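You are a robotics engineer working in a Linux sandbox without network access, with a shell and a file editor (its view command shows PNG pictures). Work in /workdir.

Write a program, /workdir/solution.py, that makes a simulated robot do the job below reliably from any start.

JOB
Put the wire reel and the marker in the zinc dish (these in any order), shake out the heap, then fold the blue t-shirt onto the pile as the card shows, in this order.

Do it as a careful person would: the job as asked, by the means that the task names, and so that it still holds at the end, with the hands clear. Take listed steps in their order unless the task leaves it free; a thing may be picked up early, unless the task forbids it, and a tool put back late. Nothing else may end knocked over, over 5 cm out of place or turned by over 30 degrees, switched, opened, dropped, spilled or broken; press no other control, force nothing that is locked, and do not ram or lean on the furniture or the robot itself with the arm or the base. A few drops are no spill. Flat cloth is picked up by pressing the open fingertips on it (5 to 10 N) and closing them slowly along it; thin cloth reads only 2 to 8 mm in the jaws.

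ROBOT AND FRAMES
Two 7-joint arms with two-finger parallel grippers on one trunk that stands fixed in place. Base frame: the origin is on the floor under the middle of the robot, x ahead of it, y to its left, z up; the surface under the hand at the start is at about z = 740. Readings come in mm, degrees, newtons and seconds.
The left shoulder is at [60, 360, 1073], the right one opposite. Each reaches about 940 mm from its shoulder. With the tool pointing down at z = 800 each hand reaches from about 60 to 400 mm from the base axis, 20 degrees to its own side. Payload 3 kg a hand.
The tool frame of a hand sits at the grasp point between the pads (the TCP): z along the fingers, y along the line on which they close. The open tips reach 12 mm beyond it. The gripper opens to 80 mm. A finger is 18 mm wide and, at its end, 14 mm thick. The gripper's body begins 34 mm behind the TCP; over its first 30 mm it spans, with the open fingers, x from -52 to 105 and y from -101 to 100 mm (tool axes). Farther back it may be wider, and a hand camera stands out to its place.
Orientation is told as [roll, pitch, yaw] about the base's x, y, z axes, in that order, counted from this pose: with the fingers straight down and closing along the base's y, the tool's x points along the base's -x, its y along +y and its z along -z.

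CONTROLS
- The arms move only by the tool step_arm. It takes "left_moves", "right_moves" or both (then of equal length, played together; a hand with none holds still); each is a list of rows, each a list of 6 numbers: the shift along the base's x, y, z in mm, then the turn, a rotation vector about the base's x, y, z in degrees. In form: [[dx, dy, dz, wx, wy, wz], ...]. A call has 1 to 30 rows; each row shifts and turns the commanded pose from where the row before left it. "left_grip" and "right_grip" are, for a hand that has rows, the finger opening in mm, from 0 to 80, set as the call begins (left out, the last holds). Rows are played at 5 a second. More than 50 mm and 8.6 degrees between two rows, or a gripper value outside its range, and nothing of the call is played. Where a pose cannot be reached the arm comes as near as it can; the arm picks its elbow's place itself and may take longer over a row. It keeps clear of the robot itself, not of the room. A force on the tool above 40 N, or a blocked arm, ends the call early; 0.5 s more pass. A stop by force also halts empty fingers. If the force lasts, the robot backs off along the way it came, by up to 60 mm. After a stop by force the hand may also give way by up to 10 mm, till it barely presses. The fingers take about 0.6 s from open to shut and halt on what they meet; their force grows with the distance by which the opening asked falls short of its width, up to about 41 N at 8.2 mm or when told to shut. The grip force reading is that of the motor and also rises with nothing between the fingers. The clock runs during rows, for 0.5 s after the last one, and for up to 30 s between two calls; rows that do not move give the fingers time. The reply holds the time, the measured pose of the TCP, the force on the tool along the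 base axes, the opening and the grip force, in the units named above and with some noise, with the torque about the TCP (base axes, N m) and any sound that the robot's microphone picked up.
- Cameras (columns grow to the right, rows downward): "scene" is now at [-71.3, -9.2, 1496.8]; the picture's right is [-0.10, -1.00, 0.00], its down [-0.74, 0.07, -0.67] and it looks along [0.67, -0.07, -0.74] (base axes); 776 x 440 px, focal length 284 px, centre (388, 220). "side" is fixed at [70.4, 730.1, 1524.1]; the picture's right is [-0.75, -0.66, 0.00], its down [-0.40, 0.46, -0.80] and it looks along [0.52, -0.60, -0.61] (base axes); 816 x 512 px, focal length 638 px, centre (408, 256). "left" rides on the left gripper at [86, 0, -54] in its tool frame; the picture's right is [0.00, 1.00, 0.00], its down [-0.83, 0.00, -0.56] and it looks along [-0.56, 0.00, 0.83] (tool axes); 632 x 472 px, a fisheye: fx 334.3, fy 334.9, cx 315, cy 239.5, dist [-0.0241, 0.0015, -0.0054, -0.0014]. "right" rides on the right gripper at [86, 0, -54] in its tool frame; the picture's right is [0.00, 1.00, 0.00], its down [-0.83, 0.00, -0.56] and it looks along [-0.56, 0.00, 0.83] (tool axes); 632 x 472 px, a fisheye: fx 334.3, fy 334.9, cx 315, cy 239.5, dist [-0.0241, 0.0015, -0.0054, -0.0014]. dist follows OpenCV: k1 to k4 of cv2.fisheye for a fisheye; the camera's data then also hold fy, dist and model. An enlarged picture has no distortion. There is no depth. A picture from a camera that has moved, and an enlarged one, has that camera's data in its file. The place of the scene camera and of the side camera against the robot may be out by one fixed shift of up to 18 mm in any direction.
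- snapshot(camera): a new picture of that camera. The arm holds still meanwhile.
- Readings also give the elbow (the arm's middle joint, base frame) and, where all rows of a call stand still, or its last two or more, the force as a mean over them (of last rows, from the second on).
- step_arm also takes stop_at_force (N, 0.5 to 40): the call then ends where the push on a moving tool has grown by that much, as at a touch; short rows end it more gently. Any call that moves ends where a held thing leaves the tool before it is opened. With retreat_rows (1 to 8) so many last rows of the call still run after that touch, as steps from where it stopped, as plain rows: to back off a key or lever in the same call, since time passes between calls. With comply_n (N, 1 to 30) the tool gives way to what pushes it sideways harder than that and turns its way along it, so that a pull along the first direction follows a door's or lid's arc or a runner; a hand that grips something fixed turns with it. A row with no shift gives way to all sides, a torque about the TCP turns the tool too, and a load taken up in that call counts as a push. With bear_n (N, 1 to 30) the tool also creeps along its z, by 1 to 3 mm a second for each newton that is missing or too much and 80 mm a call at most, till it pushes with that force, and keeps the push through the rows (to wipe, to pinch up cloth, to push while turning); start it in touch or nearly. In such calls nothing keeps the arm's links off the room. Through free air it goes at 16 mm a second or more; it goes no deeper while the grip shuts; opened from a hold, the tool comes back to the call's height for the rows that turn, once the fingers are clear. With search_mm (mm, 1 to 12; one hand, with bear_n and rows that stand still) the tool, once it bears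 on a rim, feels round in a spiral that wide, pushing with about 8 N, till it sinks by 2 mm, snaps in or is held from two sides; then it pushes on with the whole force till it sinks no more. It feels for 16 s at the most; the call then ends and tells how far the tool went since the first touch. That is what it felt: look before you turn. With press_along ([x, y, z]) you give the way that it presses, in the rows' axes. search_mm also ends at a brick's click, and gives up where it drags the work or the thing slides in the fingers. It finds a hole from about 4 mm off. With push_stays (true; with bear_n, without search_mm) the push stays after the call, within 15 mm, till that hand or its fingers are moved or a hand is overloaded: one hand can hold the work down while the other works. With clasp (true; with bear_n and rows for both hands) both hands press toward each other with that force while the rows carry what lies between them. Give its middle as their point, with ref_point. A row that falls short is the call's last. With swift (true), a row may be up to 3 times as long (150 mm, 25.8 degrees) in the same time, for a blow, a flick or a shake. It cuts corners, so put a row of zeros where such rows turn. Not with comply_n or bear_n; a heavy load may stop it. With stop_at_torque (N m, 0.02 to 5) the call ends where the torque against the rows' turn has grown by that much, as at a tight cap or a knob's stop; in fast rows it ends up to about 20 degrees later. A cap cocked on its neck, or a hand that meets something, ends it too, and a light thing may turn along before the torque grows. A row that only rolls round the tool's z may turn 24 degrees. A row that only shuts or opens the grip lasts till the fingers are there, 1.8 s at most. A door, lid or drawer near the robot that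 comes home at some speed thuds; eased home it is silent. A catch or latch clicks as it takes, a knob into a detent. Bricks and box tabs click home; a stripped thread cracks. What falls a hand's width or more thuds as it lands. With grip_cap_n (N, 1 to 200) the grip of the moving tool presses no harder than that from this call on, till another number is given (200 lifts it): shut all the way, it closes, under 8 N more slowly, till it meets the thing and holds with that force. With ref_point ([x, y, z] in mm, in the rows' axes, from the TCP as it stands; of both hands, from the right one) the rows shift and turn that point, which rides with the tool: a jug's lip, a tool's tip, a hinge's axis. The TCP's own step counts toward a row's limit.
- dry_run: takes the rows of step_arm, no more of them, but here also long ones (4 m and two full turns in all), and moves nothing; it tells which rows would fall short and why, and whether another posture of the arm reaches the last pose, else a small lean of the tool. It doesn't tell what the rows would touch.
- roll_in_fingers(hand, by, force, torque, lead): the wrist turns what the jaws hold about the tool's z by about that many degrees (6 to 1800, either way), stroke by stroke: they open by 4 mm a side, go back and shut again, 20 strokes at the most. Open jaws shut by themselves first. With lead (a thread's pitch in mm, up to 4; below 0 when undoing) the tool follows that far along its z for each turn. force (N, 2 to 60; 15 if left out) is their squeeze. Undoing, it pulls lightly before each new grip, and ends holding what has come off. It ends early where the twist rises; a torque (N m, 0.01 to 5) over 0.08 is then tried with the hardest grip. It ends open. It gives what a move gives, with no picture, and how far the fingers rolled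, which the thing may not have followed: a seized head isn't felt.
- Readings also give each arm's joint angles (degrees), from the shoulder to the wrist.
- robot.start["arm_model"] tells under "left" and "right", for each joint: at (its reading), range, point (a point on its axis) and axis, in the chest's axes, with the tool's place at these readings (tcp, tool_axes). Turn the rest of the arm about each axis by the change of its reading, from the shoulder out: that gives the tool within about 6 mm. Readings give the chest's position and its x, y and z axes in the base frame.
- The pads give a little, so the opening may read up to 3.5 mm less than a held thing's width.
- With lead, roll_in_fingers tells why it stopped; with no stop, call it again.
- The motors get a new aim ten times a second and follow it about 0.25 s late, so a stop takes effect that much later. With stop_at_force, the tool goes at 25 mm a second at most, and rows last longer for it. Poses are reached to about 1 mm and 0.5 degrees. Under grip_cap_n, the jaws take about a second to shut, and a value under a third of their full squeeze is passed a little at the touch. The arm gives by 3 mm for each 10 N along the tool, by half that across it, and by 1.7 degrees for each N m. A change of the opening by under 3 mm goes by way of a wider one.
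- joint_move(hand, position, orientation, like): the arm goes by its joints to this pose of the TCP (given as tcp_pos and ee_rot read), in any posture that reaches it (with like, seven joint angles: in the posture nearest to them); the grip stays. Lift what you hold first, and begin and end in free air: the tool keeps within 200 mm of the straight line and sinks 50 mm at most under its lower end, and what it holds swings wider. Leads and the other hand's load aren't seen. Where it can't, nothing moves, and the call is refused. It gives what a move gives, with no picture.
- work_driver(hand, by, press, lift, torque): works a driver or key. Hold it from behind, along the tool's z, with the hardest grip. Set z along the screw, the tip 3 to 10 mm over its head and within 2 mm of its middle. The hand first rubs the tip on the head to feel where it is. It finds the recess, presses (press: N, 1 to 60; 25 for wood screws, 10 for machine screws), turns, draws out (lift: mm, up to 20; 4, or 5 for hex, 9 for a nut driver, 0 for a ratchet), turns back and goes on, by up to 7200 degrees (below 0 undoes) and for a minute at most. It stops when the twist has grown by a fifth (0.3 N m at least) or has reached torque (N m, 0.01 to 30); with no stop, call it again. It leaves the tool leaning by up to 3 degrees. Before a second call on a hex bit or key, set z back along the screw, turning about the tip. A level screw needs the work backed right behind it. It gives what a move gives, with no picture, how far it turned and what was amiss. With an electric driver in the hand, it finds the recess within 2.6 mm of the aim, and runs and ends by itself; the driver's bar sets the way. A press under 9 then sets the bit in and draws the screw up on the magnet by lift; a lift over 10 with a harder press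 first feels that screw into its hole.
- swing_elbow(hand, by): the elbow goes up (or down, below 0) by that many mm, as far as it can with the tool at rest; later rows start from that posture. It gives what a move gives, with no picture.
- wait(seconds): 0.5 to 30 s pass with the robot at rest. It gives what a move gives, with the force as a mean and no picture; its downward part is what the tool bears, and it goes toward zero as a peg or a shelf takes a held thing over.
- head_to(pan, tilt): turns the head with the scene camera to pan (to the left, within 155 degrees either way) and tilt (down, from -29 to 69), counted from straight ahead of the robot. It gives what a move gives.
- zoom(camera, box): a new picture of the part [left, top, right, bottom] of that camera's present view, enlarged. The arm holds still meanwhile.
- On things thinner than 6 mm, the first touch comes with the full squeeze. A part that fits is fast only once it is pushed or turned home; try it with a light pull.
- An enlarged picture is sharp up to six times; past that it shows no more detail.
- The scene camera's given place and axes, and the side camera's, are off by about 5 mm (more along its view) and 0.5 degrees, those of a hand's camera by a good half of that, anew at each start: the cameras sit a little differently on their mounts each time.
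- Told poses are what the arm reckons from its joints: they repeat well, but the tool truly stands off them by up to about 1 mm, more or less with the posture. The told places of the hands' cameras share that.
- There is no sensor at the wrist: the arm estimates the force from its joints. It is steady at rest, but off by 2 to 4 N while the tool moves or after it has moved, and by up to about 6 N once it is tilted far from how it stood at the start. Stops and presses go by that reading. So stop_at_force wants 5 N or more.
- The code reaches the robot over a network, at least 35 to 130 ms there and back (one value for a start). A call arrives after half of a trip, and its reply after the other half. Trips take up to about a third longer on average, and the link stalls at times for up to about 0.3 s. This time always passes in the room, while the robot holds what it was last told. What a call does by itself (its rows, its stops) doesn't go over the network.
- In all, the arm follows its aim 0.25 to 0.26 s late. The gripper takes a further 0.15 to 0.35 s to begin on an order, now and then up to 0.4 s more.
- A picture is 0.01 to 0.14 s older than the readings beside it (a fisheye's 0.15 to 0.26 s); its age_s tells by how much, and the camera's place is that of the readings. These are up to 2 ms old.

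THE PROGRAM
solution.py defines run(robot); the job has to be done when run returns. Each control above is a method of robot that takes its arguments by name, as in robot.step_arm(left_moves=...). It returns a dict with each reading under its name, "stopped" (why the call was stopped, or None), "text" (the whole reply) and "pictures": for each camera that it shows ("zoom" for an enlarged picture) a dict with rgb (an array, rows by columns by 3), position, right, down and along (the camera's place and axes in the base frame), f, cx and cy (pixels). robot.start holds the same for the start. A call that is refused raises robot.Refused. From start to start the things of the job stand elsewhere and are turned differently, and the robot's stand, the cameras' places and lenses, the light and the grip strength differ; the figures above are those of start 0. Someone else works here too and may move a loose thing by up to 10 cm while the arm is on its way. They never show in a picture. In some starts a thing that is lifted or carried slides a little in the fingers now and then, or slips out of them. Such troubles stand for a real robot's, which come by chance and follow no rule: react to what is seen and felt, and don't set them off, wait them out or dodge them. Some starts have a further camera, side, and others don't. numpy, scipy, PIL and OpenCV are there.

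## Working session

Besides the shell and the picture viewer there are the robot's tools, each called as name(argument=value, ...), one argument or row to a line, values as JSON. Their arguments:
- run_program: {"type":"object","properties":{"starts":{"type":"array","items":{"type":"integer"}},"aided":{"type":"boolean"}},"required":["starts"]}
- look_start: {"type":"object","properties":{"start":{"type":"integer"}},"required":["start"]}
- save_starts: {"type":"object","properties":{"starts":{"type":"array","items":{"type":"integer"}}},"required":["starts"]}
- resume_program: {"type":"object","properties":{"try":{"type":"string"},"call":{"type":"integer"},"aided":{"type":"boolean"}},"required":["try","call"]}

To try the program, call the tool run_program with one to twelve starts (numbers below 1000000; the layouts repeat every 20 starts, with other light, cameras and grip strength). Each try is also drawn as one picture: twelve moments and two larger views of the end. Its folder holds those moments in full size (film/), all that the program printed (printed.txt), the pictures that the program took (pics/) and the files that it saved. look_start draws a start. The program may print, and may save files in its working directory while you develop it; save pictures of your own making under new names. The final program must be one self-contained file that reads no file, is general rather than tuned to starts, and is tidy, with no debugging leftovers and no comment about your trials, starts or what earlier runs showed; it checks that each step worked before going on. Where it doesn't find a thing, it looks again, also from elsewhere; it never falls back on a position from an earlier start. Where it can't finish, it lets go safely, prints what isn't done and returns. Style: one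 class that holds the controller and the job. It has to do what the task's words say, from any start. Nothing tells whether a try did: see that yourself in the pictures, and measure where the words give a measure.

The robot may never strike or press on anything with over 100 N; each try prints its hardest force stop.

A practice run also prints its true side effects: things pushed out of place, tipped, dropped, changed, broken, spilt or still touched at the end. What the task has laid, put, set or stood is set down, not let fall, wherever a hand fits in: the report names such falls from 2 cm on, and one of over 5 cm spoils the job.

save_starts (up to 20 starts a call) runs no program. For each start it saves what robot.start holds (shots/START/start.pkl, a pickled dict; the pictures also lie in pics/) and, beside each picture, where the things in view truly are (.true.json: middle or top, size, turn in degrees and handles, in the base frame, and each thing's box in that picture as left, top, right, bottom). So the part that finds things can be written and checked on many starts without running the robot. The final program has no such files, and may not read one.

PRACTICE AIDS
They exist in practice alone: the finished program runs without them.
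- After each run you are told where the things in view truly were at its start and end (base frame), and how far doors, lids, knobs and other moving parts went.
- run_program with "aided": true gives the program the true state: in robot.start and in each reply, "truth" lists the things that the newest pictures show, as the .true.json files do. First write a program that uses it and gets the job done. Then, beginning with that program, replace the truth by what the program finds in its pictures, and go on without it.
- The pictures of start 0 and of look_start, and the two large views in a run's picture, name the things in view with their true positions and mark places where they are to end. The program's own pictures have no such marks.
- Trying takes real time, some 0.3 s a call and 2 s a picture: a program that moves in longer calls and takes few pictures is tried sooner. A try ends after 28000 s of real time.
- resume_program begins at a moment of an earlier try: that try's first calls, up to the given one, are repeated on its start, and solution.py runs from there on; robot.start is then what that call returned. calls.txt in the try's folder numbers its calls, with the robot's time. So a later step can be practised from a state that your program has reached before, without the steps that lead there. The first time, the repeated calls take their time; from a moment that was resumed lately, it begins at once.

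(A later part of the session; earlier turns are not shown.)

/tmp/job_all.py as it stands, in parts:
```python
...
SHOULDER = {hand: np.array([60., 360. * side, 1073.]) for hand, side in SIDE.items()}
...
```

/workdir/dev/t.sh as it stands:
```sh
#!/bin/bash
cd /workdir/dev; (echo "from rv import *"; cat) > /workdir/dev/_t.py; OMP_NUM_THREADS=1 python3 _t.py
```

run_program(
  starts=[18,7,5,0],
  aided=true,
)

```text
start 18: the program ran to its end; ended at 23 s after 9 calls; force stops 0; side effects: none; picture: runs/026_start18/film.png
truly, at the start (base frame, mm): wire reel middle [386.0, 72.0, 754.0], turned 49.0 degrees; odds dish top [763.0, -625.0, 744.0], turned -90.0 degrees; marker middle [469.0, -391.0, 749.0], turned 72.0 degrees; blue t-shirt middle [541.0, -136.0, 784.0], its own corners (two of the hem, then the upper outer ends) [[533.0, -43.0, 743.0], [559.0, -147.0, 742.0], [415.0, -56.0, 752.0], [600.0, -68.0, 741.0]], the middle of its top edge [509.0, -246.0, 744.0], 12% lying open; red towel middle [677.0, 370.0, 760.0], its own corners [[638.0, 365.0, 741.0], [599.0, 300.0, 762.0], [626.0, 327.0, 772.0], [707.0, 493.0, 741.0]], 25% lying open
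truly, at the end (base frame, mm): wire reel middle [386.0, 72.0, 754.0], turned 49.0 degrees; odds dish top [763.0, -625.0, 744.0], turned -90.0 degrees; marker middle [469.0, -391.0, 749.0], turned 72.0 degrees; blue t-shirt middle [541.0, -136.0, 784.0], its own corners (two of the hem, then the upper outer ends) [[533.0, -43.0, 743.0], [559.0, -147.0, 742.0], [415.0, -56.0, 752.0], [600.0, -68.0, 741.0]], the middle of its top edge [509.0, -246.0, 744.0], 12% lying open
over ('r', [656, -402, 1181, 89, 0, 11], [-2, 7, -6, 94, 12, 81, -99], [179, -372, 1377]) None 6.4
down ('r', [300, -402, 812, 90, -12, 10], [-9, -5, -2, 174, 17, 26, -117], [112, -371, 1395]) None 10.0
off ('r', [278, -401, 822, 90, -12, 10], [-74, -28, 77, 174, 58, 44, -144], [100, -212, 1362]) stopped in row 2 (left hand): the arm was blocked (arm near the other arm); the commanded pose is now the measured one 14.5
rest ('r', [330, -210, 1400, 0, 0, 0], [10, -34, 10, 100, 6, 113, 21], [-49, -364, 1381]) None 22.8
[[-164.0, 164.0], [-99.0, 99.0], [-164.0, 164.0], [6.0, 174.0], [-164.0, 164.0], [-33.0, 179.0], [-209.0, 119.0]]

start 7: the program ran to its end; ended at 25 s after 9 calls; force stops 0; side effects: none; picture: runs/026_start7/film.png
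truly, at the start (base frame, mm): wire reel middle [416.0, 174.0, 754.0], turned 64.0 degrees; odds dish top [763.0, -525.0, 744.0], turned -90.0 degrees; marker middle [474.0, -283.0, 749.0], turned 51.0 degrees; blue t-shirt middle [496.0, -53.0, 784.0], its own corners (two of the hem, then the upper outer ends) [[503.0, -147.0, 743.0], [477.0, -43.0, 742.0], [621.0, -134.0, 752.0], [436.0, -122.0, 741.0]], the middle of its top edge [527.0, 56.0, 744.0], 12% lying open; red towel middle [677.0, 470.0, 760.0], its own corners [[639.0, 465.0, 741.0], [599.0, 400.0, 762.0], [626.0, 426.0, 772.0], [707.0, 592.0, 741.0]], 25% lying open; bent rod middle [625.0, 632.0, 762.0], turned -88.0 degrees
truly, at the end (base frame, mm): wire reel middle [416.0, 174.0, 754.0], turned 64.0 degrees; odds dish top [763.0, -525.0, 744.0], turned -90.0 degrees; marker middle [474.0, -283.0, 749.0], turned 51.0 degrees; blue t-shirt middle [496.0, -53.0, 784.0], its own corners (two of the hem, then the upper outer ends) [[503.0, -147.0, 743.0], [477.0, -43.0, 742.0], [621.0, -134.0, 752.0], [436.0, -122.0, 741.0]], the middle of its top edge [527.0, 56.0, 744.0], 12% lying open
over ('r', [655, -401, 1183, 90, 0, 11], [6, 7, -14, 93, 12, 81, -100], [180, -368, 1377]) None 7.2
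down ('r', [300, -401, 812, 90, -5, 11], [-73, -15, 74, 174, 60, 29, -147], [118, -280, 1384]) None 13.5
off ('r', [286, -402, 817, 90, -5, 11], [-78, -45, 88, 174, 81, 57, -158], [94, -126, 1299]) None 15.9
rest ('r', [330, -210, 1400, 0, 0, 0], [10, -34, 10, 100, 6, 113, 21], [-49, -364, 1381]) None 24.5
[[-164.0, 164.0], [-99.0, 99.0], [-164.0, 164.0], [6.0, 174.0], [-164.0, 164.0], [-33.0, 179.0], [-209.0, 119.0]]

start 5: the program ran to its end; ended at 24 s after 9 calls; force stops 0; side effects: none; picture: runs/026_start5/film.png
truly, at the start (base frame, mm): wire reel middle [431.0, 153.0, 754.0], turned 69.0 degrees; odds dish top [763.0, -525.0, 744.0], turned -90.0 degrees; marker middle [397.0, -280.0, 749.0], turned 59.0 degrees; blue t-shirt middle [541.0, -36.0, 784.0], its own corners (two of the hem, then the upper outer ends) [[533.0, 57.0, 743.0], [559.0, -47.0, 742.0], [415.0, 44.0, 752.0], [600.0, 32.0, 741.0]], the middle of its top edge [509.0, -146.0, 744.0], 12% lying open; red towel middle [677.0, 470.0, 760.0], its own corners [[638.0, 465.0, 741.0], [599.0, 400.0, 762.0], [626.0, 427.0, 772.0], [707.0, 593.0, 741.0]], 25% lying open
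truly, at the end (base frame, mm): wire reel middle [431.0, 153.0, 754.0], turned 69.0 degrees; odds dish top [763.0, -525.0, 744.0], turned -90.0 degrees; marker middle [397.0, -280.0, 749.0], turned 59.0 degrees; blue t-shirt middle [541.0, -36.0, 784.0], its own corners (two of the hem, then the upper outer ends) [[533.0, 57.0, 743.0], [559.0, -47.0, 742.0], [415.0, 44.0, 752.0], [600.0, 32.0, 741.0]], the middle of its top edge [509.0, -146.0, 744.0], 12% lying open
over ('r', [656, -437, 1182, 90, 0, 11], [2, 8, -14, 92, 12, 82, -103], [186, -375, 1374]) None 7.0
down ('r', [299, -436, 813, 90, -11, 10], [4, -5, -24, 173, 9, 26, -118], [111, -390, 1394]) None 10.6
off ('r', [270, -436, 826, 90, -11, 10], [-80, -26, 74, 174, 54, 42, -150], [116, -226, 1366]) stopped in row 3 (left hand): the arm was blocked (arm near the other arm); the commanded pose is now the measured one 15.0
rest ('r', [330, -210, 1400, 0, 0, 0], [10, -34, 10, 100, 6, 113, 21], [-49, -364, 1381]) None 23.8
[[-164.0, 164.0], [-99.0, 99.0], [-164.0, 164.0], [6.0, 174.0], [-164.0, 164.0], [-33.0, 179.0], [-209.0, 119.0]]

start 0: the program ran to its end; ended at 21 s after 8 calls; force stops 0; side effects: none; picture: runs/026_start0/film.png
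truly, at the start (base frame, mm): wire reel middle [384.0, 66.0, 754.0], turned 73.0 degrees; odds dish top [763.0, -625.0, 744.0], turned -90.0 degrees; marker middle [492.0, -398.0, 749.0], turned 52.0 degrees; blue t-shirt middle [496.0, -153.0, 784.0], its own corners (two of the hem, then the upper outer ends) [[503.0, -247.0, 743.0], [477.0, -143.0, 742.0], [621.0, -234.0, 752.0], [436.0, -222.0, 741.0]], the middle of its top edge [527.0, -44.0, 744.0], 12% lying open; red towel middle [677.0, 370.0, 760.0], its own corners [[639.0, 365.0, 741.0], [599.0, 300.0, 762.0], [626.0, 326.0, 772.0], [707.0, 492.0, 741.0]], 25% lying open; clamp strap middle [503.0, 539.0, 756.0], turned 2.0 degrees; wing nut middle [426.0, 539.0, 759.0], turned -50.0 degrees; bent rod middle [625.0, 532.0, 762.0], turned -88.0 degrees
truly, at the end (base frame, mm): wire reel middle [384.0, 66.0, 754.0], turned 73.0 degrees; odds dish top [763.0, -625.0, 744.0], turned -90.0 degrees; marker middle [492.0, -398.0, 749.0], turned 52.0 degrees; blue t-shirt middle [496.0, -153.0, 784.0], its own corners (two of the hem, then the upper outer ends) [[503.0, -247.0, 743.0], [477.0, -143.0, 742.0], [621.0, -234.0, 752.0], [436.0, -222.0, 741.0]], the middle of its top edge [527.0, -44.0, 744.0], 12% lying open
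over ('r', [655, -402, 1184, 90, 0, 11], [1, 7, -9, 93, 12, 82, -100], [180, -371, 1377]) None 6.7
down ('r', [325, -401, 812, 90, -12, 10], [4, -2, -14, 170, 16, 27, -116], [129, -376, 1392]) None 10.5
off ('r', [292, -401, 902, 90, -12, 10], [-51, -40, 46, 173, 40, 60, -133], [7, -201, 1353]) None 14.6
rest ('r', [330, -210, 1400, 0, 0, 0], [10, -34, 10, 100, 6, 113, 21], [-49, -364, 1381]) None 20.6
[[-164.0, 164.0], [-99.0, 99.0], [-164.0, 164.0], [6.0, 174.0], [-164.0, 164.0], [-33.0, 179.0], [-209.0, 119.0]]
```

```bash
cd /workdir/dev; ./t.sh <<'E'
def span(pos,lean):
    leans=np.array([lean],float);angles=np.linalg.norm(leans,axis=1)+1e-9
    f=np.c_[leans*(np.sin(np.radians(angles))/angles)[:,None],-np.cos(np.radians(angles))];fl=np.array(pos)-210*f-SHOULDER['right']
    return np.hypot((fl*f).sum(1),np.linalg.norm(np.cross(fl,f),axis=1)-88).round()
for p,l,q in (((300,-402,812),(-12,10),174),((299,-436,813),(-11,10),173),((325,-401,812),(-12,10),170),((299,-401,813),(-26,11),165),((260,-435,902),(-30,7),168),((299,-476,813),(-18,10),166),((292,-401,902),(-12,10),'sw')): print(span(p,l),q)
E
```

```text
[212.] 174
[218.] 173
[236.] 170
[264.] 165
[251.] 168
[259.] 166
[208.] sw
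```

```bash
cd /workdir/dev; ls; ls p sim; wc -l p/*.py; cat mk.sh; cat expG.py; cat key.py | head -20
```

```text
_t.py
air.py
cam.py
col.py
dig.py
expA.py
expB.py
expC.py
expD.py
expE.py
expF.py
expG.py
expH.py
expI.py
key.py
lg.sh
lib.py
mk.sh
out
p
p_018
p_022
p_023
pr.sh
rv.py
sheet.py
show.py
sim
t.sh
v1.py
v2.py
v3.py
v4.py
v5.py
v6.py
v7.py
v8.py
v9.py
var.py
p:
a_head.py
b_motion.py
c_things.py
d_unfold.py
e_fold.py
z_debug.py

sim:
c1.py
cloth.py
e1.py
e2.py
ex.py
f1.py
f2.py
f3.py
h1.py
h2.py
heap0.npy
heap1.npy
heap10.npy
heap11.npy
heap18.npy
heap2.npy
heap3.npy
heap4.npy
heap5.npy
heap6.npy
heap7.npy
j2.sh
jit.py
k1.py
log.txt
pk.py
run1.py
s1.py
t1.py
t2.py
u1.py
u2.py
u3.py
vs.sh
world.py
  319 p/a_head.py
  258 p/b_motion.py
   92 p/c_things.py
  219 p/d_unfold.py
  197 p/e_fold.py
   31 p/z_debug.py
 1116 total
#!/bin/bash
# job + logging + what comes on stdin
cat /workdir/dev/p/[a-y]_*.py /workdir/dev/p/z_debug.py - > /workdir/solution.py
def setup(j,k):
    j.above=(28,22)[k%2]
    j.holding=[(215,25,10),(206,25,10),(215,25,0),(225,25,10),(215,25,20),(215,25,10)][k%6]
    # closing, inset, opening, window
    j.sleeving=[(90,12,32,(.3,110,290)),(90,20,36,(0,275,305)),(0,24,36,(0,150,290)),(90,20,36,(0,210,255))][(k+k//4)%4]
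    j.corner_closing=k%2
    j.slack=(8,20)[k//3%2];j.hem_slack=(40,25)[k//6%2]
    j.packet_pinch=[(10,50),(28,40)][k//2%2]
    P('VAR',j.above,j.holding,j.sleeving,j.corner_closing,j.slack,j.hem_slack,j.packet_pinch)
def run(robot):
    r=Spy(robot);j=Job(r);st=KEY[tuple(robot.start['left_tcp_pos'])];r.cap=5600
    setup(j,ORDER.index(st) if st in ORDER else st)
    try:
        j.survey(j.clear_table())
        while 1:
            r.cap=5600;F=j.shake_out();P('FLAT',F);r.cap=7800
            try:
                j.fold_sides(F);j.fold_hem(F)
                m=j.look(TABLE+10);j.peek('left',np.array([400.,j.lane]),1150);j.rest()
                y=j.measure_pile()[1];j.pull_pile(np.clip(F[1]-320,-400,-350))
                j.onto_pile(F,m);break
            except Failed as e: P('FAILED',e);j.put_down()
        j.overlook();j.peek('right',j.pile[0],1200)
        j.move({'left':[j.aim('left',j.pile[0]+[-20,330],z,-90,(0,-40)) for z in (1100,880)]});j.snapshot('left');j.rest()
        j.push_pile(y,795);j.rest()
    except Failed as e: P('FAILED',e)
    except TimeoutError: P('TIMEOUT')
ORDER=[18,7,5,17,0,8,2,3,15,10,1,4]
KEY= {(499.0, 249.5, 1030.7): 0, (448.8, 271.8, 1087.0): 1, (506.9, 331.6, 1101.9): 2, (578.4, 385.8, 1023.1): 3, (621.3, 205.2, 1084.7): 4, (569.3, 308.7, 1121.0): 5, (551.1, 327.9, 1031.9): 6, (590.7, 363.0, 1112.5): 7, (521.2, 212.9, 1087.5): 8, (564.7, 184.4, 1059.9): 9, (568.5, 273.9, 1030.2): 10, (495.1, 258.2, 1093.9): 11, (565.1, 378.1, 1040.4): 12, (547.4, 276.5, 1068.7): 13, (500.9, 292.4, 1021.1): 14, (509.6, 236.5, 1030.5): 15, (647.3, 192.9, 1052.0): 16, (559.5, 334.2, 1101.4): 17, (486.9, 206.3, 1089.3): 18, (493.7, 294.0, 1099.3): 19}
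```

```bash
cd /workdir/dev; cat p/a_head.py p/b_motion.py
```

```text
"""Clears the table, shakes out the blue t-shirt and folds it onto the pile.

Lengths are in mm and angles in degrees, in the base frame. A hand's pose is the vector
[x, y, z, yaw, lean_x, lean_y]: the tool turned by yaw about the vertical, and its fingers
then leant that many degrees toward +x and +y. Places on the shirt are (u, v): across from
its middle, and down from the neck points.
"""
import cv2
import numpy as np
from scipy import ndimage, optimize, stats
from scipy.spatial.transform import Rotation

HANDS = ('left', 'right')
SIDE = {'left': 1, 'right': -1}
OTHER = {'left': 'right', 'right': 'left'}
SHOULDER = {hand: np.array([60., 360. * side, 1073.]) for hand, side in SIDE.items()}
REST_JOINTS = [10, -33, 10, 100, 5, 113, 20]
SIDEWAYS_JOINTS = [0, 10, -10, 115, 95, 70, -115]
TABLE = 740.
TABLE_EDGE, FARTHEST = 245., 865.  # between these x cloth can be pinched up
UNDER_SHELF, CLEAR_OF_CARD = 1430., 820.  # the highest z at the back of the table, and the largest x beside the card
MAX_TABLE_LEAN = 28.
HANG_X, HANG_Z, SPREAD_X = 600., 1640., 520.  # where one hand and two hands hold the shirt up
COLLAR_X = 180.  # where the neck lies while the shirt is folded, just over the table's edge

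# The map of the table: cell size, and the place of every cell.
CELL = 2.5
CORNER = np.array([110., -1050.])
GRID = np.stack(np.meshgrid(np.arange(CORNER[0], 1050, CELL), np.arange(CORNER[1], 600, CELL), indexing='ij'), -1)

# Half the outline of a t-shirt that lies flat, from the back of the neck to the hem.
HALF_SHIRT = np.array([(0, 22), (45, 16), (76, 0), (95, 18), (216, 70), (369, 188), (280, 312), (245, 275), (245, 680)], float)
SHIRT = np.r_[HALF_SHIRT, HALF_SHIRT[:0:-1] * [-1, 1]]
SHIRT_LENGTH, HALF_WIDTH = 670., 236.
HALF_STRIP, FOLDED_LENGTH = 129., 360.  # where the side folds and the cross fold are made
DISH_SIZE = np.array([164., 134.])
PILE_SIZE, PILE_TOP = np.array([362., 278.]), 779.

# For each loose thing: its size from above, half its height, its hue against the wood, its place across the dish.
THINGS = {'wire reel': ((48, 48), 14, -127, 29), 'marker': ((111, 18), 9, -84, -27)}


class Failed(Exception):
    """A step could not be done."""


class Unseen(Failed):
    """The shirt does not lie on the free part of the table."""


def unit(vector):
    return np.asarray(vector, float) / max(np.linalg.norm(vector), 1e-9)


def bearing(vector):
    return np.degrees(np.arctan2(vector[1], vector[0]))


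def heading(angle):
    return np.array([np.cos(np.radians(angle)), np.sin(np.radians(angle))])


def wrap(angle, period=360.):
    return (angle + period / 2) % period - period / 2


def attitude(pose):
    return Rotation.from_rotvec([pose[5], -pose[4], 0], degrees=True) * Rotation.from_euler('z', pose[3], degrees=True)


def project(picture, points):
    """Pixels of points in a picture; NaN where they are out of view."""
    offset = np.asarray(points, float) - picture['position']
    x, y, z = (offset @ np.asarray(picture[axis], float) for axis in ('right', 'down', 'along'))
    radius = np.hypot(x, y) + 1e-9
    angle = np.arctan2(radius, z)
    if 'dist' in picture:
        spread = angle * np.polyval([*picture['dist'][::-1], 1], angle ** 2)
    else:
        spread = np.tan(angle)
    column = picture['cx'] + picture['f'] * spread * x / radius
    row = picture['cy'] + picture.get('fy', picture['f']) * spread * y / radius
    rows, columns = picture['rgb'].shape[:2]
    seen = (angle < 1.02) & (column >= 0) & (column <= columns - 1) & (row >= 0) & (row <= rows - 1)
    return np.where(seen[..., None], np.stack([column, row], -1), np.nan)


def sample(picture, points):
    """Colours of a grid of points, and how far to trust each: not at all out of view or behind the open fingers."""
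    pixels = np.nan_to_num(project(picture, points), nan=-9).astype(np.float32)
    rows, columns = picture['rgb'].shape[:2]
    margin = np.minimum(pixels, [columns, rows] - pixels).min(-1)
    if 'dist' in picture:
        across, down = np.moveaxis(pixels - [picture['cx'], picture['cy']], -1, 0)
        between = np.minimum(0.31 * picture['f'] - np.abs(across), 0.58 * picture['f'] - down)
        margin = np.minimum(margin, np.maximum(0.24 * picture['f'] - down, between))
    colours = cv2.remap(picture['rgb'], pixels[..., 0], pixels[..., 1], cv2.INTER_LINEAR)
    return colours.astype(np.float32), np.clip(margin / 20, 0, 1)


def at_height(points, z):
    return np.concatenate([points, np.full(points.shape[:-1] + (1,), z)], -1)


def tint(colours, channel, blur=1.):
    """Log ratio of the green (1) or blue (2) channel to the red one."""
    colours = cv2.GaussianBlur(colours, (0, 0), blur) + 3
    return np.log(colours[..., channel] / colours[..., 0])


def to_cells(points):
    return (np.asarray(points, float) - CORNER) / CELL


def lookup(field, points):
    return ndimage.map_coordinates(field, np.moveaxis(to_cells(points), -1, 0), order=1, mode='nearest')


def region(polygon):
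    """The map's cells inside a polygon."""
    mask = np.zeros(GRID.shape[:2], np.uint8)
    cv2.fillPoly(mask, [np.round(to_cells(polygon)[:, ::-1] * 8).astype(np.int32)], 1, shift=3)
    return mask > 0


def area(mask):
    return mask.sum() * CELL ** 2


def depth_inside(mask):
    """Distance of every cell from the mask's edge, negative outside."""
    inside, outside = (cv2.distanceTransform(m.astype(np.uint8), cv2.DIST_L2, 5) for m in (mask, ~mask))
    return CELL * np.where(mask, inside - 0.5, 0.5 - outside)


def blobs(mask):
    """The connected parts of a mask, largest first."""
    labels, count = ndimage.label(mask)
    sizes = np.bincount(labels.ravel())[1:]
    return [labels == k + 1 for k in np.argsort(-sizes)[:6]]


def resample(polygon, step):
    """Evenly spaced points round a closed polygon."""
    ring = np.r_[polygon, polygon[:1]]
    along = np.r_[0, np.cumsum(np.linalg.norm(np.diff(ring, axis=0), axis=1))]
    marks = np.linspace(0, along[-1], max(8, int(along[-1] / step)), endpoint=False)
    return np.stack([np.interp(marks, along, ring[:, k]) for k in (0, 1)], 1)


def outline(mask, step=5.):
    """Points round a mask, anticlockwise."""
    contours = cv2.findContours(mask.astype(np.uint8), cv2.RETR_EXTERNAL, cv2.CHAIN_APPROX_NONE)[0]
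    points = max(contours, key=len)[:, 0, ::-1] * CELL + CORNER
    points = resample(ndimage.gaussian_filter1d(points, 1.5, axis=0, mode='wrap'), step)
    return points if cv2.contourArea(points.astype(np.float32), True) > 0 else points[::-1]


def rectangle(mask):
    """Middle, size (long side first) and bearing of the long side of the smallest rectangle round a mask."""
    middle, size, angle = cv2.minAreaRect(outline(mask, 2.5).astype(np.float32))
    return np.array(middle), np.sort(size)[::-1], wrap(angle + 90 * (size[0] < size[1]), 180)


def box(middle, size, angle):
    """The corners of a rectangle."""
    return middle + np.array([(1, 1), (-1, 1), (-1, -1), (1, -1)]) * size / 2 @ [heading(angle), heading(angle + 90)]


def place(frame, points):
    """Table places of shirt places (u, v). A frame is x, y of the neck and the bearing from there to the hem."""
    return frame[:2] + np.asarray(points, float) @ [heading(frame[2] + 90), heading(frame[2])]


def unplace(frame, points):
    return (np.asarray(points, float) - frame[:2]) @ np.transpose([heading(frame[2] + 90), heading(frame[2])])


def side_view(picture, top, width=210.):
    """Cloth that hangs from a point, seen on the upright plane through it: points, cloth mask, mask of what is in view."""
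    across = heading(bearing(top - picture['position']) + 90)
    heights, offsets = np.meshgrid(np.arange(top[2] + 30, TABLE - 120, -3.), np.arange(-width, width, 3.), indexing='ij')
    points = np.dstack([top[:2] + offsets[..., None] * across, heights])
    colours, weight = sample(picture, points)
    seen = ndimage.binary_erosion(weight > 0, iterations=2, border_value=1)
    blue, bright = tint(colours, 2, 0.8), colours.mean(-1)
    core = seen & (np.abs(offsets) < width - 130) & (bright < np.percentile(bright[seen], 70))
    if core.sum() < 50:
        return points, np.zeros_like(seen), seen
    cloth, room = np.percentile(blue[core], 90), np.percentile(blue[seen], 25)
    darkness = np.log((np.median(bright[seen & (blue < room + 0.1)]) + 3) / (bright + 3))
    mask = seen & ((blue - room) / max(cloth - room, 0.4) + 0.45 * np.clip(darkness, -1, 0.8) > 0.6) & (bright < 205)
    parts = blobs(ndimage.binary_opening(mask)) or [mask]
    mask = max(parts, key=lambda part: (part & core).sum())
    return points, ndimage.binary_fill_holes(mask), seen


def lowest(points, mask, seen):
    """The lowest point of hanging cloth."""
    rows = np.flatnonzero(mask.any(1))[-3:]
    if not len(rows):
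        raise Failed('the hanging shirt is not in sight')
    return points[rows][mask[rows]].mean(0)


def print_mask(colours, cloth):
    """Where the light print shows on the dark cloth."""
    red = cv2.GaussianBlur(colours[..., 0], (0, 0), 1.)
    around = ndimage.median_filter(red[::4, ::4], 9).repeat(4, 0).repeat(4, 1)[:red.shape[0], :red.shape[1]]
    return ndimage.binary_erosion(cloth, iterations=5) & (red > 1.5 * around + 8)


def fit_collar(mask):
    """The frame in which the neck and shoulders of a flat shirt fit the mask's outline best, and how far off they are on average."""
    depth, edge, rim = depth_inside(mask), outline(mask, 15.), resample(SHIRT, 8.)
    rim = rim[rim[:, 1] < 66]

    def misses(frame):
        points = place(frame, rim)
        return np.where(points[:, 0] > TABLE_EDGE + 8, lookup(depth, points), 25.)

    # First guesses put the middle of the neck at each point of the edge in turn.
    angles = bearing((np.roll(edge, -9, 0) - np.roll(edge, 9, 0)).T) + 90
    guesses = [np.r_[point - HALF_SHIRT[0, 1] * heading(angle), angle] for point, angle in zip(edge, angles)]
    guesses.sort(key=lambda frame: np.minimum(np.abs(misses(frame)), 30).mean())
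    best = min((optimize.least_squares(misses, guess, loss='cauchy', f_scale=5., x_scale=[1, 1, 0.2], max_nfev=30)
                for guess in guesses[:12]), key=lambda result: result.cost)
    return best.x, np.minimum(np.abs(best.fun), 30).mean()


def free_sleeve(mask):
    """For a shirt that lies doubled between a shoulder and the hem: the hand at its blunter end, and the far corner next to that."""
    edge = outline(mask)
    ends = edge[[edge[:, 1].argmax(), edge[:, 1].argmin()]]
    hand = HANDS[np.argmax([(np.linalg.norm(GRID[mask] - end, axis=1) < 130).sum() for end in ends])]
    bend = wrap(bearing((np.roll(edge, -8, 0) - edge).T) - bearing((edge - np.roll(edge, 8, 0)).T))
    depth = (edge[:, 0] - edge[:, 0].min()) * (edge[:, 0] < FARTHEST)
    corners = edge[(bend == ndimage.maximum_filter1d(bend, 15, mode='wrap')) & (bend > 50) & (depth > 0.65 * depth.max())]
    return hand, max(corners, key=lambda corner: corner[1] * SIDE[hand], default=edge[depth.argmax()])


def extent(mask, frame, first, last):
    """How far the cloth reaches to the left and to the right (u), for each 10 mm between two v."""
    spots = np.stack(np.meshgrid(np.arange(-300, 301, 2.), np.arange(first, last, 10.)), -1)
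    covered = np.where(lookup(mask.astype(float), place(frame, spots)) > 0.5, spots[..., 0], 0)
    return np.array([covered.max(1), covered.min(1)])


def far_edge(mask, frame, across):
    """How far the cloth reaches toward the hem (v) at some u."""
    spots = unplace(frame, GRID[mask])
    return np.array([spots[np.abs(spots[:, 0] - u) < 12, 1].max(initial=0) for u in across])


def crossings(blueness, frame, starts, way):
    """For lines that run one way from places (u, v): after how many mm the cloth gives way to bare table; NaN where that is hidden."""
    steps = np.arange(0, 220, 2.)
    inner, outer = (lookup(blueness, place(frame, starts[:, None] + np.outer(steps + by, way))) for by in (-8, 8))
    return np.array([steps[row].mean() if row.any() else np.nan for row in (inner > 0.7) & (outer < 0.3)])


def outermost(mask, frame, hand, slant, first, last):
    """The place (u, v) between two v where the outline reaches farthest out on a hand's side, counting v in by slant."""
    spots = unplace(frame, outline(mask))
    return spots[np.argmax(spots @ [SIDE[hand], slant] - 1e3 * ((spots[:, 1] < first) | (spots[:, 1] > last)))]


def inward(mask, point):
    """The direction from a point at the cloth's edge into the cloth."""
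    near = mask & (np.linalg.norm(GRID - point, axis=-1) < 70)
    return unit(GRID[near].mean(0) - point) if near.any() else np.zeros(2)


def find_dish(blueness):
    """Middle and bearing of the long side of the grey rectangle that stands out best from the wood, or None."""
    grey = np.interp(blueness, [0.08, 0.25, 0.7, 0.85], [0, 1, 1, 0])
    grey[ndimage.binary_dilation(blueness < -0.5, iterations=4)] = 0.8
    offsets = np.stack(np.mgrid[-56:57, -56:57], -1) * CELL
    in_reach = (np.linalg.norm(GRID - SHOULDER['right'][:2], axis=-1) < 860) & (np.abs(GRID[..., 0] - 575) < 265)
    best = (0.45, None)
    for angle in range(0, 180, 5):
        beyond = (np.abs(offsets @ np.transpose([heading(angle), heading(angle + 90)])) - DISH_SIZE / 2 - 4).max(-1)
        inside, ring = (beyond <= 0) & (beyond > -40), (beyond > 0) & (beyond < 22)
        score = cv2.filter2D(grey.astype(np.float32), -1, inside / inside.sum() - ring / ring.sum()) * in_reach
        best = max(best, (score.max(), (GRID[np.unravel_index(score.argmax(), score.shape)], angle)), key=lambda entry: entry[0])
    return best[1]


def find_pile(blueness):
    """The rectangle round the blue patch that is most like a folded shirt, or None."""
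    parts = [ndimage.binary_fill_holes(part) for part in blobs(ndimage.binary_opening((blueness > 0.7) & (GRID[..., 0] > TABLE_EDGE), iterations=3))]
    fits = [(np.abs(rectangle(part)[1] / PILE_SIZE - 1).sum() + 2 * abs(area(part) / PILE_SIZE.prod() - 0.95), rectangle(part)) for part in parts]
    return min([fit for fit in fits if fit[0] < 0.7], key=lambda fit: fit[0], default=(0, None))[1]


def find_thing(name, colours, blueness):
    """The rectangle round a loose thing in a top view, or None."""
    size, _, hue, _ = THINGS[name]
    wood = (np.abs(blueness) < 0.12) & (colours.min(-1) > 10)
    green, blue = (tint(colours, channel, 0.6) for channel in (1, 2))
    chroma = np.stack([green, blue - green], -1)
    chroma -= np.median(chroma[wood], 0)
    strength, off_hue = chroma @ heading(hue), np.abs(chroma @ heading(hue + 90))
    vivid = (strength > 0.24) & (off_hue < 0.38 * strength) & (GRID[..., 0] > TABLE_EDGE) & (GRID[..., 1] < 480)
    fits = []
    for part in blobs(ndimage.binary_opening(ndimage.binary_closing(vivid, iterations=3), iterations=2)):
        peak = np.percentile(strength[part], 75)
        core = ndimage.binary_closing(part & (strength > 0.45 * peak), iterations=3)
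        if core.sum() > 50:
            fits.append((np.abs(rectangle(core)[1] - size).sum() / 40 + 0.35 / peak, rectangle(core)))
    return min([fit for fit in fits if fit[0] < 2], key=lambda fit: fit[0], default=(0, None))[1]


def meet(rays):
    """The point nearest to some rays (origin, point on it), and its largest distance from them."""
    planes = [np.eye(3) - np.outer(unit(point - origin), unit(point - origin)) for origin, point in rays]
    nearest = np.linalg.lstsq(sum(planes), sum(plane @ ray[0] for plane, ray in zip(planes, rays)), rcond=None)[0]
    return nearest, max(np.linalg.norm(plane @ (nearest - ray[0])) for plane, ray in zip(planes, rays))


class Job:
    """The controller and the job."""

    def __init__(self, robot):
        self.robot = robot
        self.now = dict(robot.start)
        self.overview = None  # the pictures of the table, if nothing has moved since they were taken
        self.lane = 0.  # y of the strip of table in which the shirt is worked on
        self.taken = GRID[..., 0] < TABLE_EDGE  # cells in which the shirt is not looked for
        self.pile = None  # middle, size and bearing of the pile

    # ---- moving ----

    def call(self, name, **arguments):
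        reply = getattr(self.robot, name)(**arguments)
        self.now.update(reply)
        if name != 'snapshot':
            self.overview = None
        return reply

    def pose(self, hand):
        position = np.array(self.now[hand + '_tcp_pos'], float)
        turn = Rotation.from_euler('xyz', self.now[hand + '_ee_rot'], degrees=True)
        fingers = turn.apply([0, 0, -1])
        lean = unit(fingers[:2]) * np.degrees(np.arccos(np.clip(-fingers[2], -1, 1)))
        yaw = bearing((attitude([0, 0, 0, 0, *lean]).inv() * turn).apply([1, 0, 0]))
        outward = bearing(position - SHOULDER[hand])
        return np.r_[position, outward + wrap(yaw - outward), lean]

    def opening(self, hand):
        return self.now[hand + '_gripper_width']

    @staticmethod
    def strain(hand, position, leans):
        """For each lean (x, y) of the tool at a position, by how much the wrist is too far from the shoulder or too near it."""
        angles = np.linalg.norm(leans, axis=1) + 1e-9
        fingers = np.c_[leans * (np.sin(np.radians(angles)) / angles)[:, None], -np.cos(np.radians(angles))]
        flange = position - 210 * fingers - SHOULDER[hand]
        span = np.hypot((flange * fingers).sum(1), np.linalg.norm(np.cross(flange, fingers), axis=1) - 88)
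        return np.maximum(0, np.maximum(span - np.interp(angles, [0, MAX_TABLE_LEAN], [680, 706]), 255 - span))

    def lean_needed(self, hand, position):
        """The least lean away from the shoulder (toward it, if negative) that leaves the wrist well in reach."""
        leans = np.array(sorted(range(-40, 111, 2), key=abs), float)
        return leans[self.strain(hand, position, np.outer(leans, unit((position - SHOULDER[hand])[:2]))).argmin()]

    def aim(self, hand, point, z, yaw=None, lean=None):
        """A pose at a point of the table's map and a height, leaning as asked or as the reach needs."""
        position = np.r_[point[:2], z]
        if lean is None:
            lean = self.lean_needed(hand, position)
        if np.ndim(lean) == 0:
            lean = lean * unit((position - SHOULDER[hand])[:2])
        return np.r_[position, self.pose(hand)[3] if yaw is None else yaw, lean]

    def raised(self, hand, by):
        return self.pose(hand) + [0, 0, by, 0, 0, 0]

    def move(self, paths, step=100., grip=None, pause=0, **options):
        """Takes each hand through its poses in rows of at most step mm. Tells whether it went all the way."""
        paths = {hand: np.vstack([self.pose(hand), poses]) for hand, poses in paths.items()}
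        if not {'bear_n', 'stop_at_force'} & set(options):
            options['swift'] = True
        turn_step = 22. if 'swift' in options else 7.5
        rows = {hand: [] for hand in paths}
        for leg in range(max(map(len, paths.values())) - 1):
            ends = {hand: path[np.minimum([leg, leg + 1], len(path) - 1)] for hand, path in paths.items()}
            count = max(max(np.linalg.norm((b - a)[:3]) / step, np.linalg.norm((b - a)[3:]) / turn_step) for a, b in ends.values())
            for hand, (a, b) in ends.items():
                poses = np.linspace(a, b, max(1, int(np.ceil(count))) + 1)
                rows[hand] += [[*(q - p)[:3], *(attitude(q) * attitude(p).inv()).as_rotvec(degrees=True)] for p, q in zip(poses, poses[1:])]
        for hand in paths:
            rows[hand] = np.array(rows[hand] + [[0] * 6] * pause).tolist()
            width = grip.get(hand) if isinstance(grip, dict) else grip
            if width is not None:
                options[hand + '_grip'] = width
        for first in range(0, max(map(len, rows.values())), 30):
            if self.call('step_arm', **{hand + '_moves': rows[hand][first:first + 30] for hand in paths}, **options)['stopped']:
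                return False
        return all(np.linalg.norm((self.pose(hand) - path[-1])[:3]) < 25 for hand, path in paths.items())

    def repose(self, hand, pose, joints):
        """Takes a hand to a pose through free air, with the arm in the posture nearest to some joint angles."""
        try:
            self.call('joint_move', hand=hand, position=pose[:3].tolist(), like=joints,
                      orientation=attitude(pose).as_euler('xyz', degrees=True).tolist())
        except self.robot.Refused:
            P('   refused')
            self.move({hand: [pose]})

    def mind_elbow(self, hand):
        """Brings an elbow that has drifted toward the other arm back over the line from the shoulder to the hand."""
        pose = self.pose(hand)
        outward = bearing(pose[:3] - SHOULDER[hand])
        if (self.now[hand + '_elbow'] - SHOULDER[hand])[:2] @ heading(outward - 90 * SIDE[hand]) > 130:
            P('   elbow', hand, self.now[hand + '_elbow'])
            self.repose(hand, pose, [-SIDE[hand] * outward, 15, 0, 135, 0, 30, SIDE[hand] * (pose[3] - outward)])

    def carry(self, paths, step=100., **options):
        """A move during which the shirt has to stay in the hands that hold it."""
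        holding = [hand for hand in HANDS if self.holds([hand])]
        if not (holding and self.move(paths, step, **options) and self.holds(holding)):
            raise Failed('the shirt slipped out or the hand met something')

    def stand(self, hands, rows=1, grip=None, **options):
        """Rows without a shift, for the fingers or for bearing down."""
        for hand in hands:
            options[hand + '_moves'] = [[0] * 6] * rows
            if grip is not None:
                options[hand + '_grip'] = grip
        return self.call('step_arm', **options)

    def rest(self):
        """Brings both hands to where their cameras overlook the table."""
        goals = {hand: self.aim(hand, (330, self.lane + 210 * SIDE[hand]), 1400, 0, 0) for hand in HANDS}
        if any(np.abs(self.pose(hand) - goals[hand]).max() > 8 or self.opening(hand) < 75 for hand in HANDS):
            self.move({hand: [self.raised(hand, max(0, 880 - self.pose(hand)[2])), goals[hand]] for hand in HANDS}, 140, 80, pause=1)
        for hand in HANDS:
            if np.abs(np.subtract(self.now[hand + '_joint angles'], REST_JOINTS)).max() > 35:
                self.repose(hand, goals[hand], REST_JOINTS)

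    # ---- seeing ----

    def snapshot(self, camera):
        return self.call('snapshot', camera=camera)['pictures'][camera]

    @staticmethod
    def top_view(pictures, z=TABLE + 3):
        """The table from above: its colours, and each cell's blueness from 0 (bare wood) to 1 (the shirts)."""
        points = at_height(GRID, z)
        colours, blueness, total = 0, 0, 1e-12
        for picture in pictures:
            seen, weight = sample(picture, points)
            blue = tint(seen, 2)
            on_table = (weight > 0.5) & (GRID[..., 0] > 260) & (np.abs(GRID[..., 1] + 100) < 600)
            wood, shirt = np.percentile(blue[on_table], [25, 97])
            blue = (blue - wood) / max(shirt - wood, 0.6)
            weight = weight * (1000 / np.linalg.norm(points - picture['position'], axis=-1)) ** 12
            colours, blueness, total = colours + seen * weight[..., None], blueness + blue * weight, total + weight
        return (colours / total[..., None]).astype(np.float32), blueness / total

    def overlook(self):
        """The hands' pictures of the whole table."""
        self.rest()
        if not self.overview:
            self.overview = [self.snapshot(hand) for hand in HANDS]
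        return self.overview

    def peek(self, hand, point, z, yaw=0.):
        """A picture from close above a point, in which the fingers do not hide it."""
        self.move({hand: [self.aim(hand, point[:2] + (86 - 0.3 * (z + 54 - TABLE)) * heading(yaw), z, yaw)]}, 140, pause=1)
        return self.snapshot(hand)

    def search(self, what, finder):
        """What a finder makes of the hands' pictures, taken from further places till it finds something."""
        for point in (None, (480, -380), (600, 50), (650, -560)):
            found = finder(self.overlook() if point is None else [self.peek('right', np.array(point), 1220)])
            if found is not None:
                return found
        raise Failed(f'the {what} was not found')

    def look(self, z=TABLE + 3):
        """The cells that the shirt covers."""
        self.colours, blueness = self.top_view(self.overlook(), z)
        pile = region(box(self.pile[0], self.pile[1] + 40, self.pile[2]))
        cloth = ndimage.binary_opening((blueness > 0.7) & ~self.taken & ~pile, iterations=2)
        if area(cloth) < 15e3:
            raise Unseen('the shirt is not in sight')
        return ndimage.binary_fill_holes(blobs(cloth)[0])

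    # ---- handling cloth ----

    @staticmethod
    def tip_drop(pose, opening):
        """How far the lowest corner of the fingertips is under the TCP."""
        corners = [(x, y * (opening / 2 + 10), -12) for x in (-9, 9) for y in (-1, 1)]
        return -attitude(pose).apply(corners)[:, 2].min()

    @staticmethod
    def yaw_for(hand, point, closing, near=None):
        """Of the two yaws that close the fingers along a bearing, the one that suits the wrist or is nearer to a given one."""
        if near is None:
            near = 0.6 * bearing(point[:2] - SHOULDER[hand][:2]) - 12 * SIDE[hand]
        return near + wrap(closing + 90 - near, 180)

    def level_pose(self, hand, point, z, yaw):
        """The pose nearest to a yaw and to upright that reaches a point with both fingertips at the same height."""
        turns, leans = (grid.ravel() for grid in np.mgrid[-90:91:10, -34:23:2])
        vectors = (leans * heading(yaw + turns)).T
        best = np.argmin(np.abs(turns) / 3 + np.abs(leans) / 2 + 3 * self.strain(hand, np.r_[point, z], vectors))
        return np.r_[point, z, yaw + turns[best], vectors[best]]

    def press(self, poses, opening, surface):
        """Sets the open fingertips of each hand down on a surface and bears on them."""
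        afar = [hand for hand, pose in poses.items() if np.linalg.norm((self.pose(hand) - pose)[:3]) > 50]
        if afar:
            self.move({hand: [self.aim(hand, poses[hand], surface + 150, poses[hand][3])] for hand in afar}, 140, opening)
        for hand in afar:
            self.mind_elbow(hand)
        for pose in poses.values():
            pose[2] = surface + self.tip_drop(pose, opening) + 6
        self.move({hand: [pose + [0, 0, 30, 0, 0, 0], pose] for hand, pose in poses.items()}, 100, opening, pause=0 if afar else 1)
        for _ in range(3):
            self.stand(poses, 3, bear_n=7)
            if all(self.now[hand + '_wrist_force'][2] > 2.5 for hand in poses):
                return

    def pinch(self, spots, opening=40, least=2., surface=TABLE):
        """Pinches up the cloth at a spot (point, yaw, way into the cloth) for each hand. Tells whether all of them hold some."""
        missing = list(spots)
        for tries in range(3):
            self.press({hand: self.level_pose(hand, point + 8 * tries * way, surface + 17, yaw)
                        for hand, (point, yaw, way) in spots.items() if hand in missing}, opening + 6 * tries, surface)
            if self.stand(missing, 1, 0, bear_n=7)['stopped']:
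                self.stand(missing, 1, 0)
            missing = [hand for hand in missing if not self.holds([hand], least if tries < 2 else 1.2)]
            if not missing:
                return True
        self.let_go(spots)
        return False

    def scoop(self, edges, angle):
        """Takes all layers of a thick fold at a point of its edge for each hand; angle is the bearing out of the cloth.

        One finger pins the layers while the other comes along the table and pushes them up against it."""
        def pose(hand, opening, depth):
            lean = np.degrees(np.arcsin(self.stack / (opening + 14)))
            point = edges[hand] + (opening / 2 - depth + 0.2 * lean) * heading(angle)
            return np.r_[point, TABLE + 17, angle - 90 * SIDE[hand], -lean * heading(angle)]

        missing = list(edges)
        for depth in self.depth, self.depth + 12:
            openings = (depth + 12) * np.array(self.stages)
            self.press({hand: pose(hand, openings[0], depth) for hand in missing}, openings[0], TABLE + 2)
            for before, after in zip(openings, openings[1:]):
                self.move({hand: [self.pose(hand) + pose(hand, after, depth) - pose(hand, before, depth)] for hand in missing}, grip=after, bear_n=7)
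            if self.stand(missing, 1, 0, bear_n=7)['stopped']:
                self.stand(missing, 1, 0)
            missing = [hand for hand in missing if not self.holds([hand], 5.5)]
            if not missing:
                break
        return self.holds(edges, 2.5)

    def holds(self, hands, least=0.8):
        return all(least < self.opening(hand) < 27 for hand in hands)

    def let_go(self, hands, opening=40):
        """Opens the fingers and draws them out of the cloth."""
        self.stand(hands, 1, opening)
        self.move({hand: [self.aim(hand, self.pose(hand), self.pose(hand)[2] + 90)] for hand in hands})

    def slip_off(self, hands, onward, opening=18, by=28):
        """Lets go of an edge that trails from the fingers, going on the same way so that it falls flat."""
        self.stand(hands, 1, opening)
        poses = {hand: self.pose(hand) for hand in hands}
        self.move({hand: [np.r_[self.aim(hand, pose[:2] + by * onward, pose[2] + up)[:5], pose[5]] for up in (10, 90)] for hand, pose in poses.items()},
                  45, opening + 18)
```

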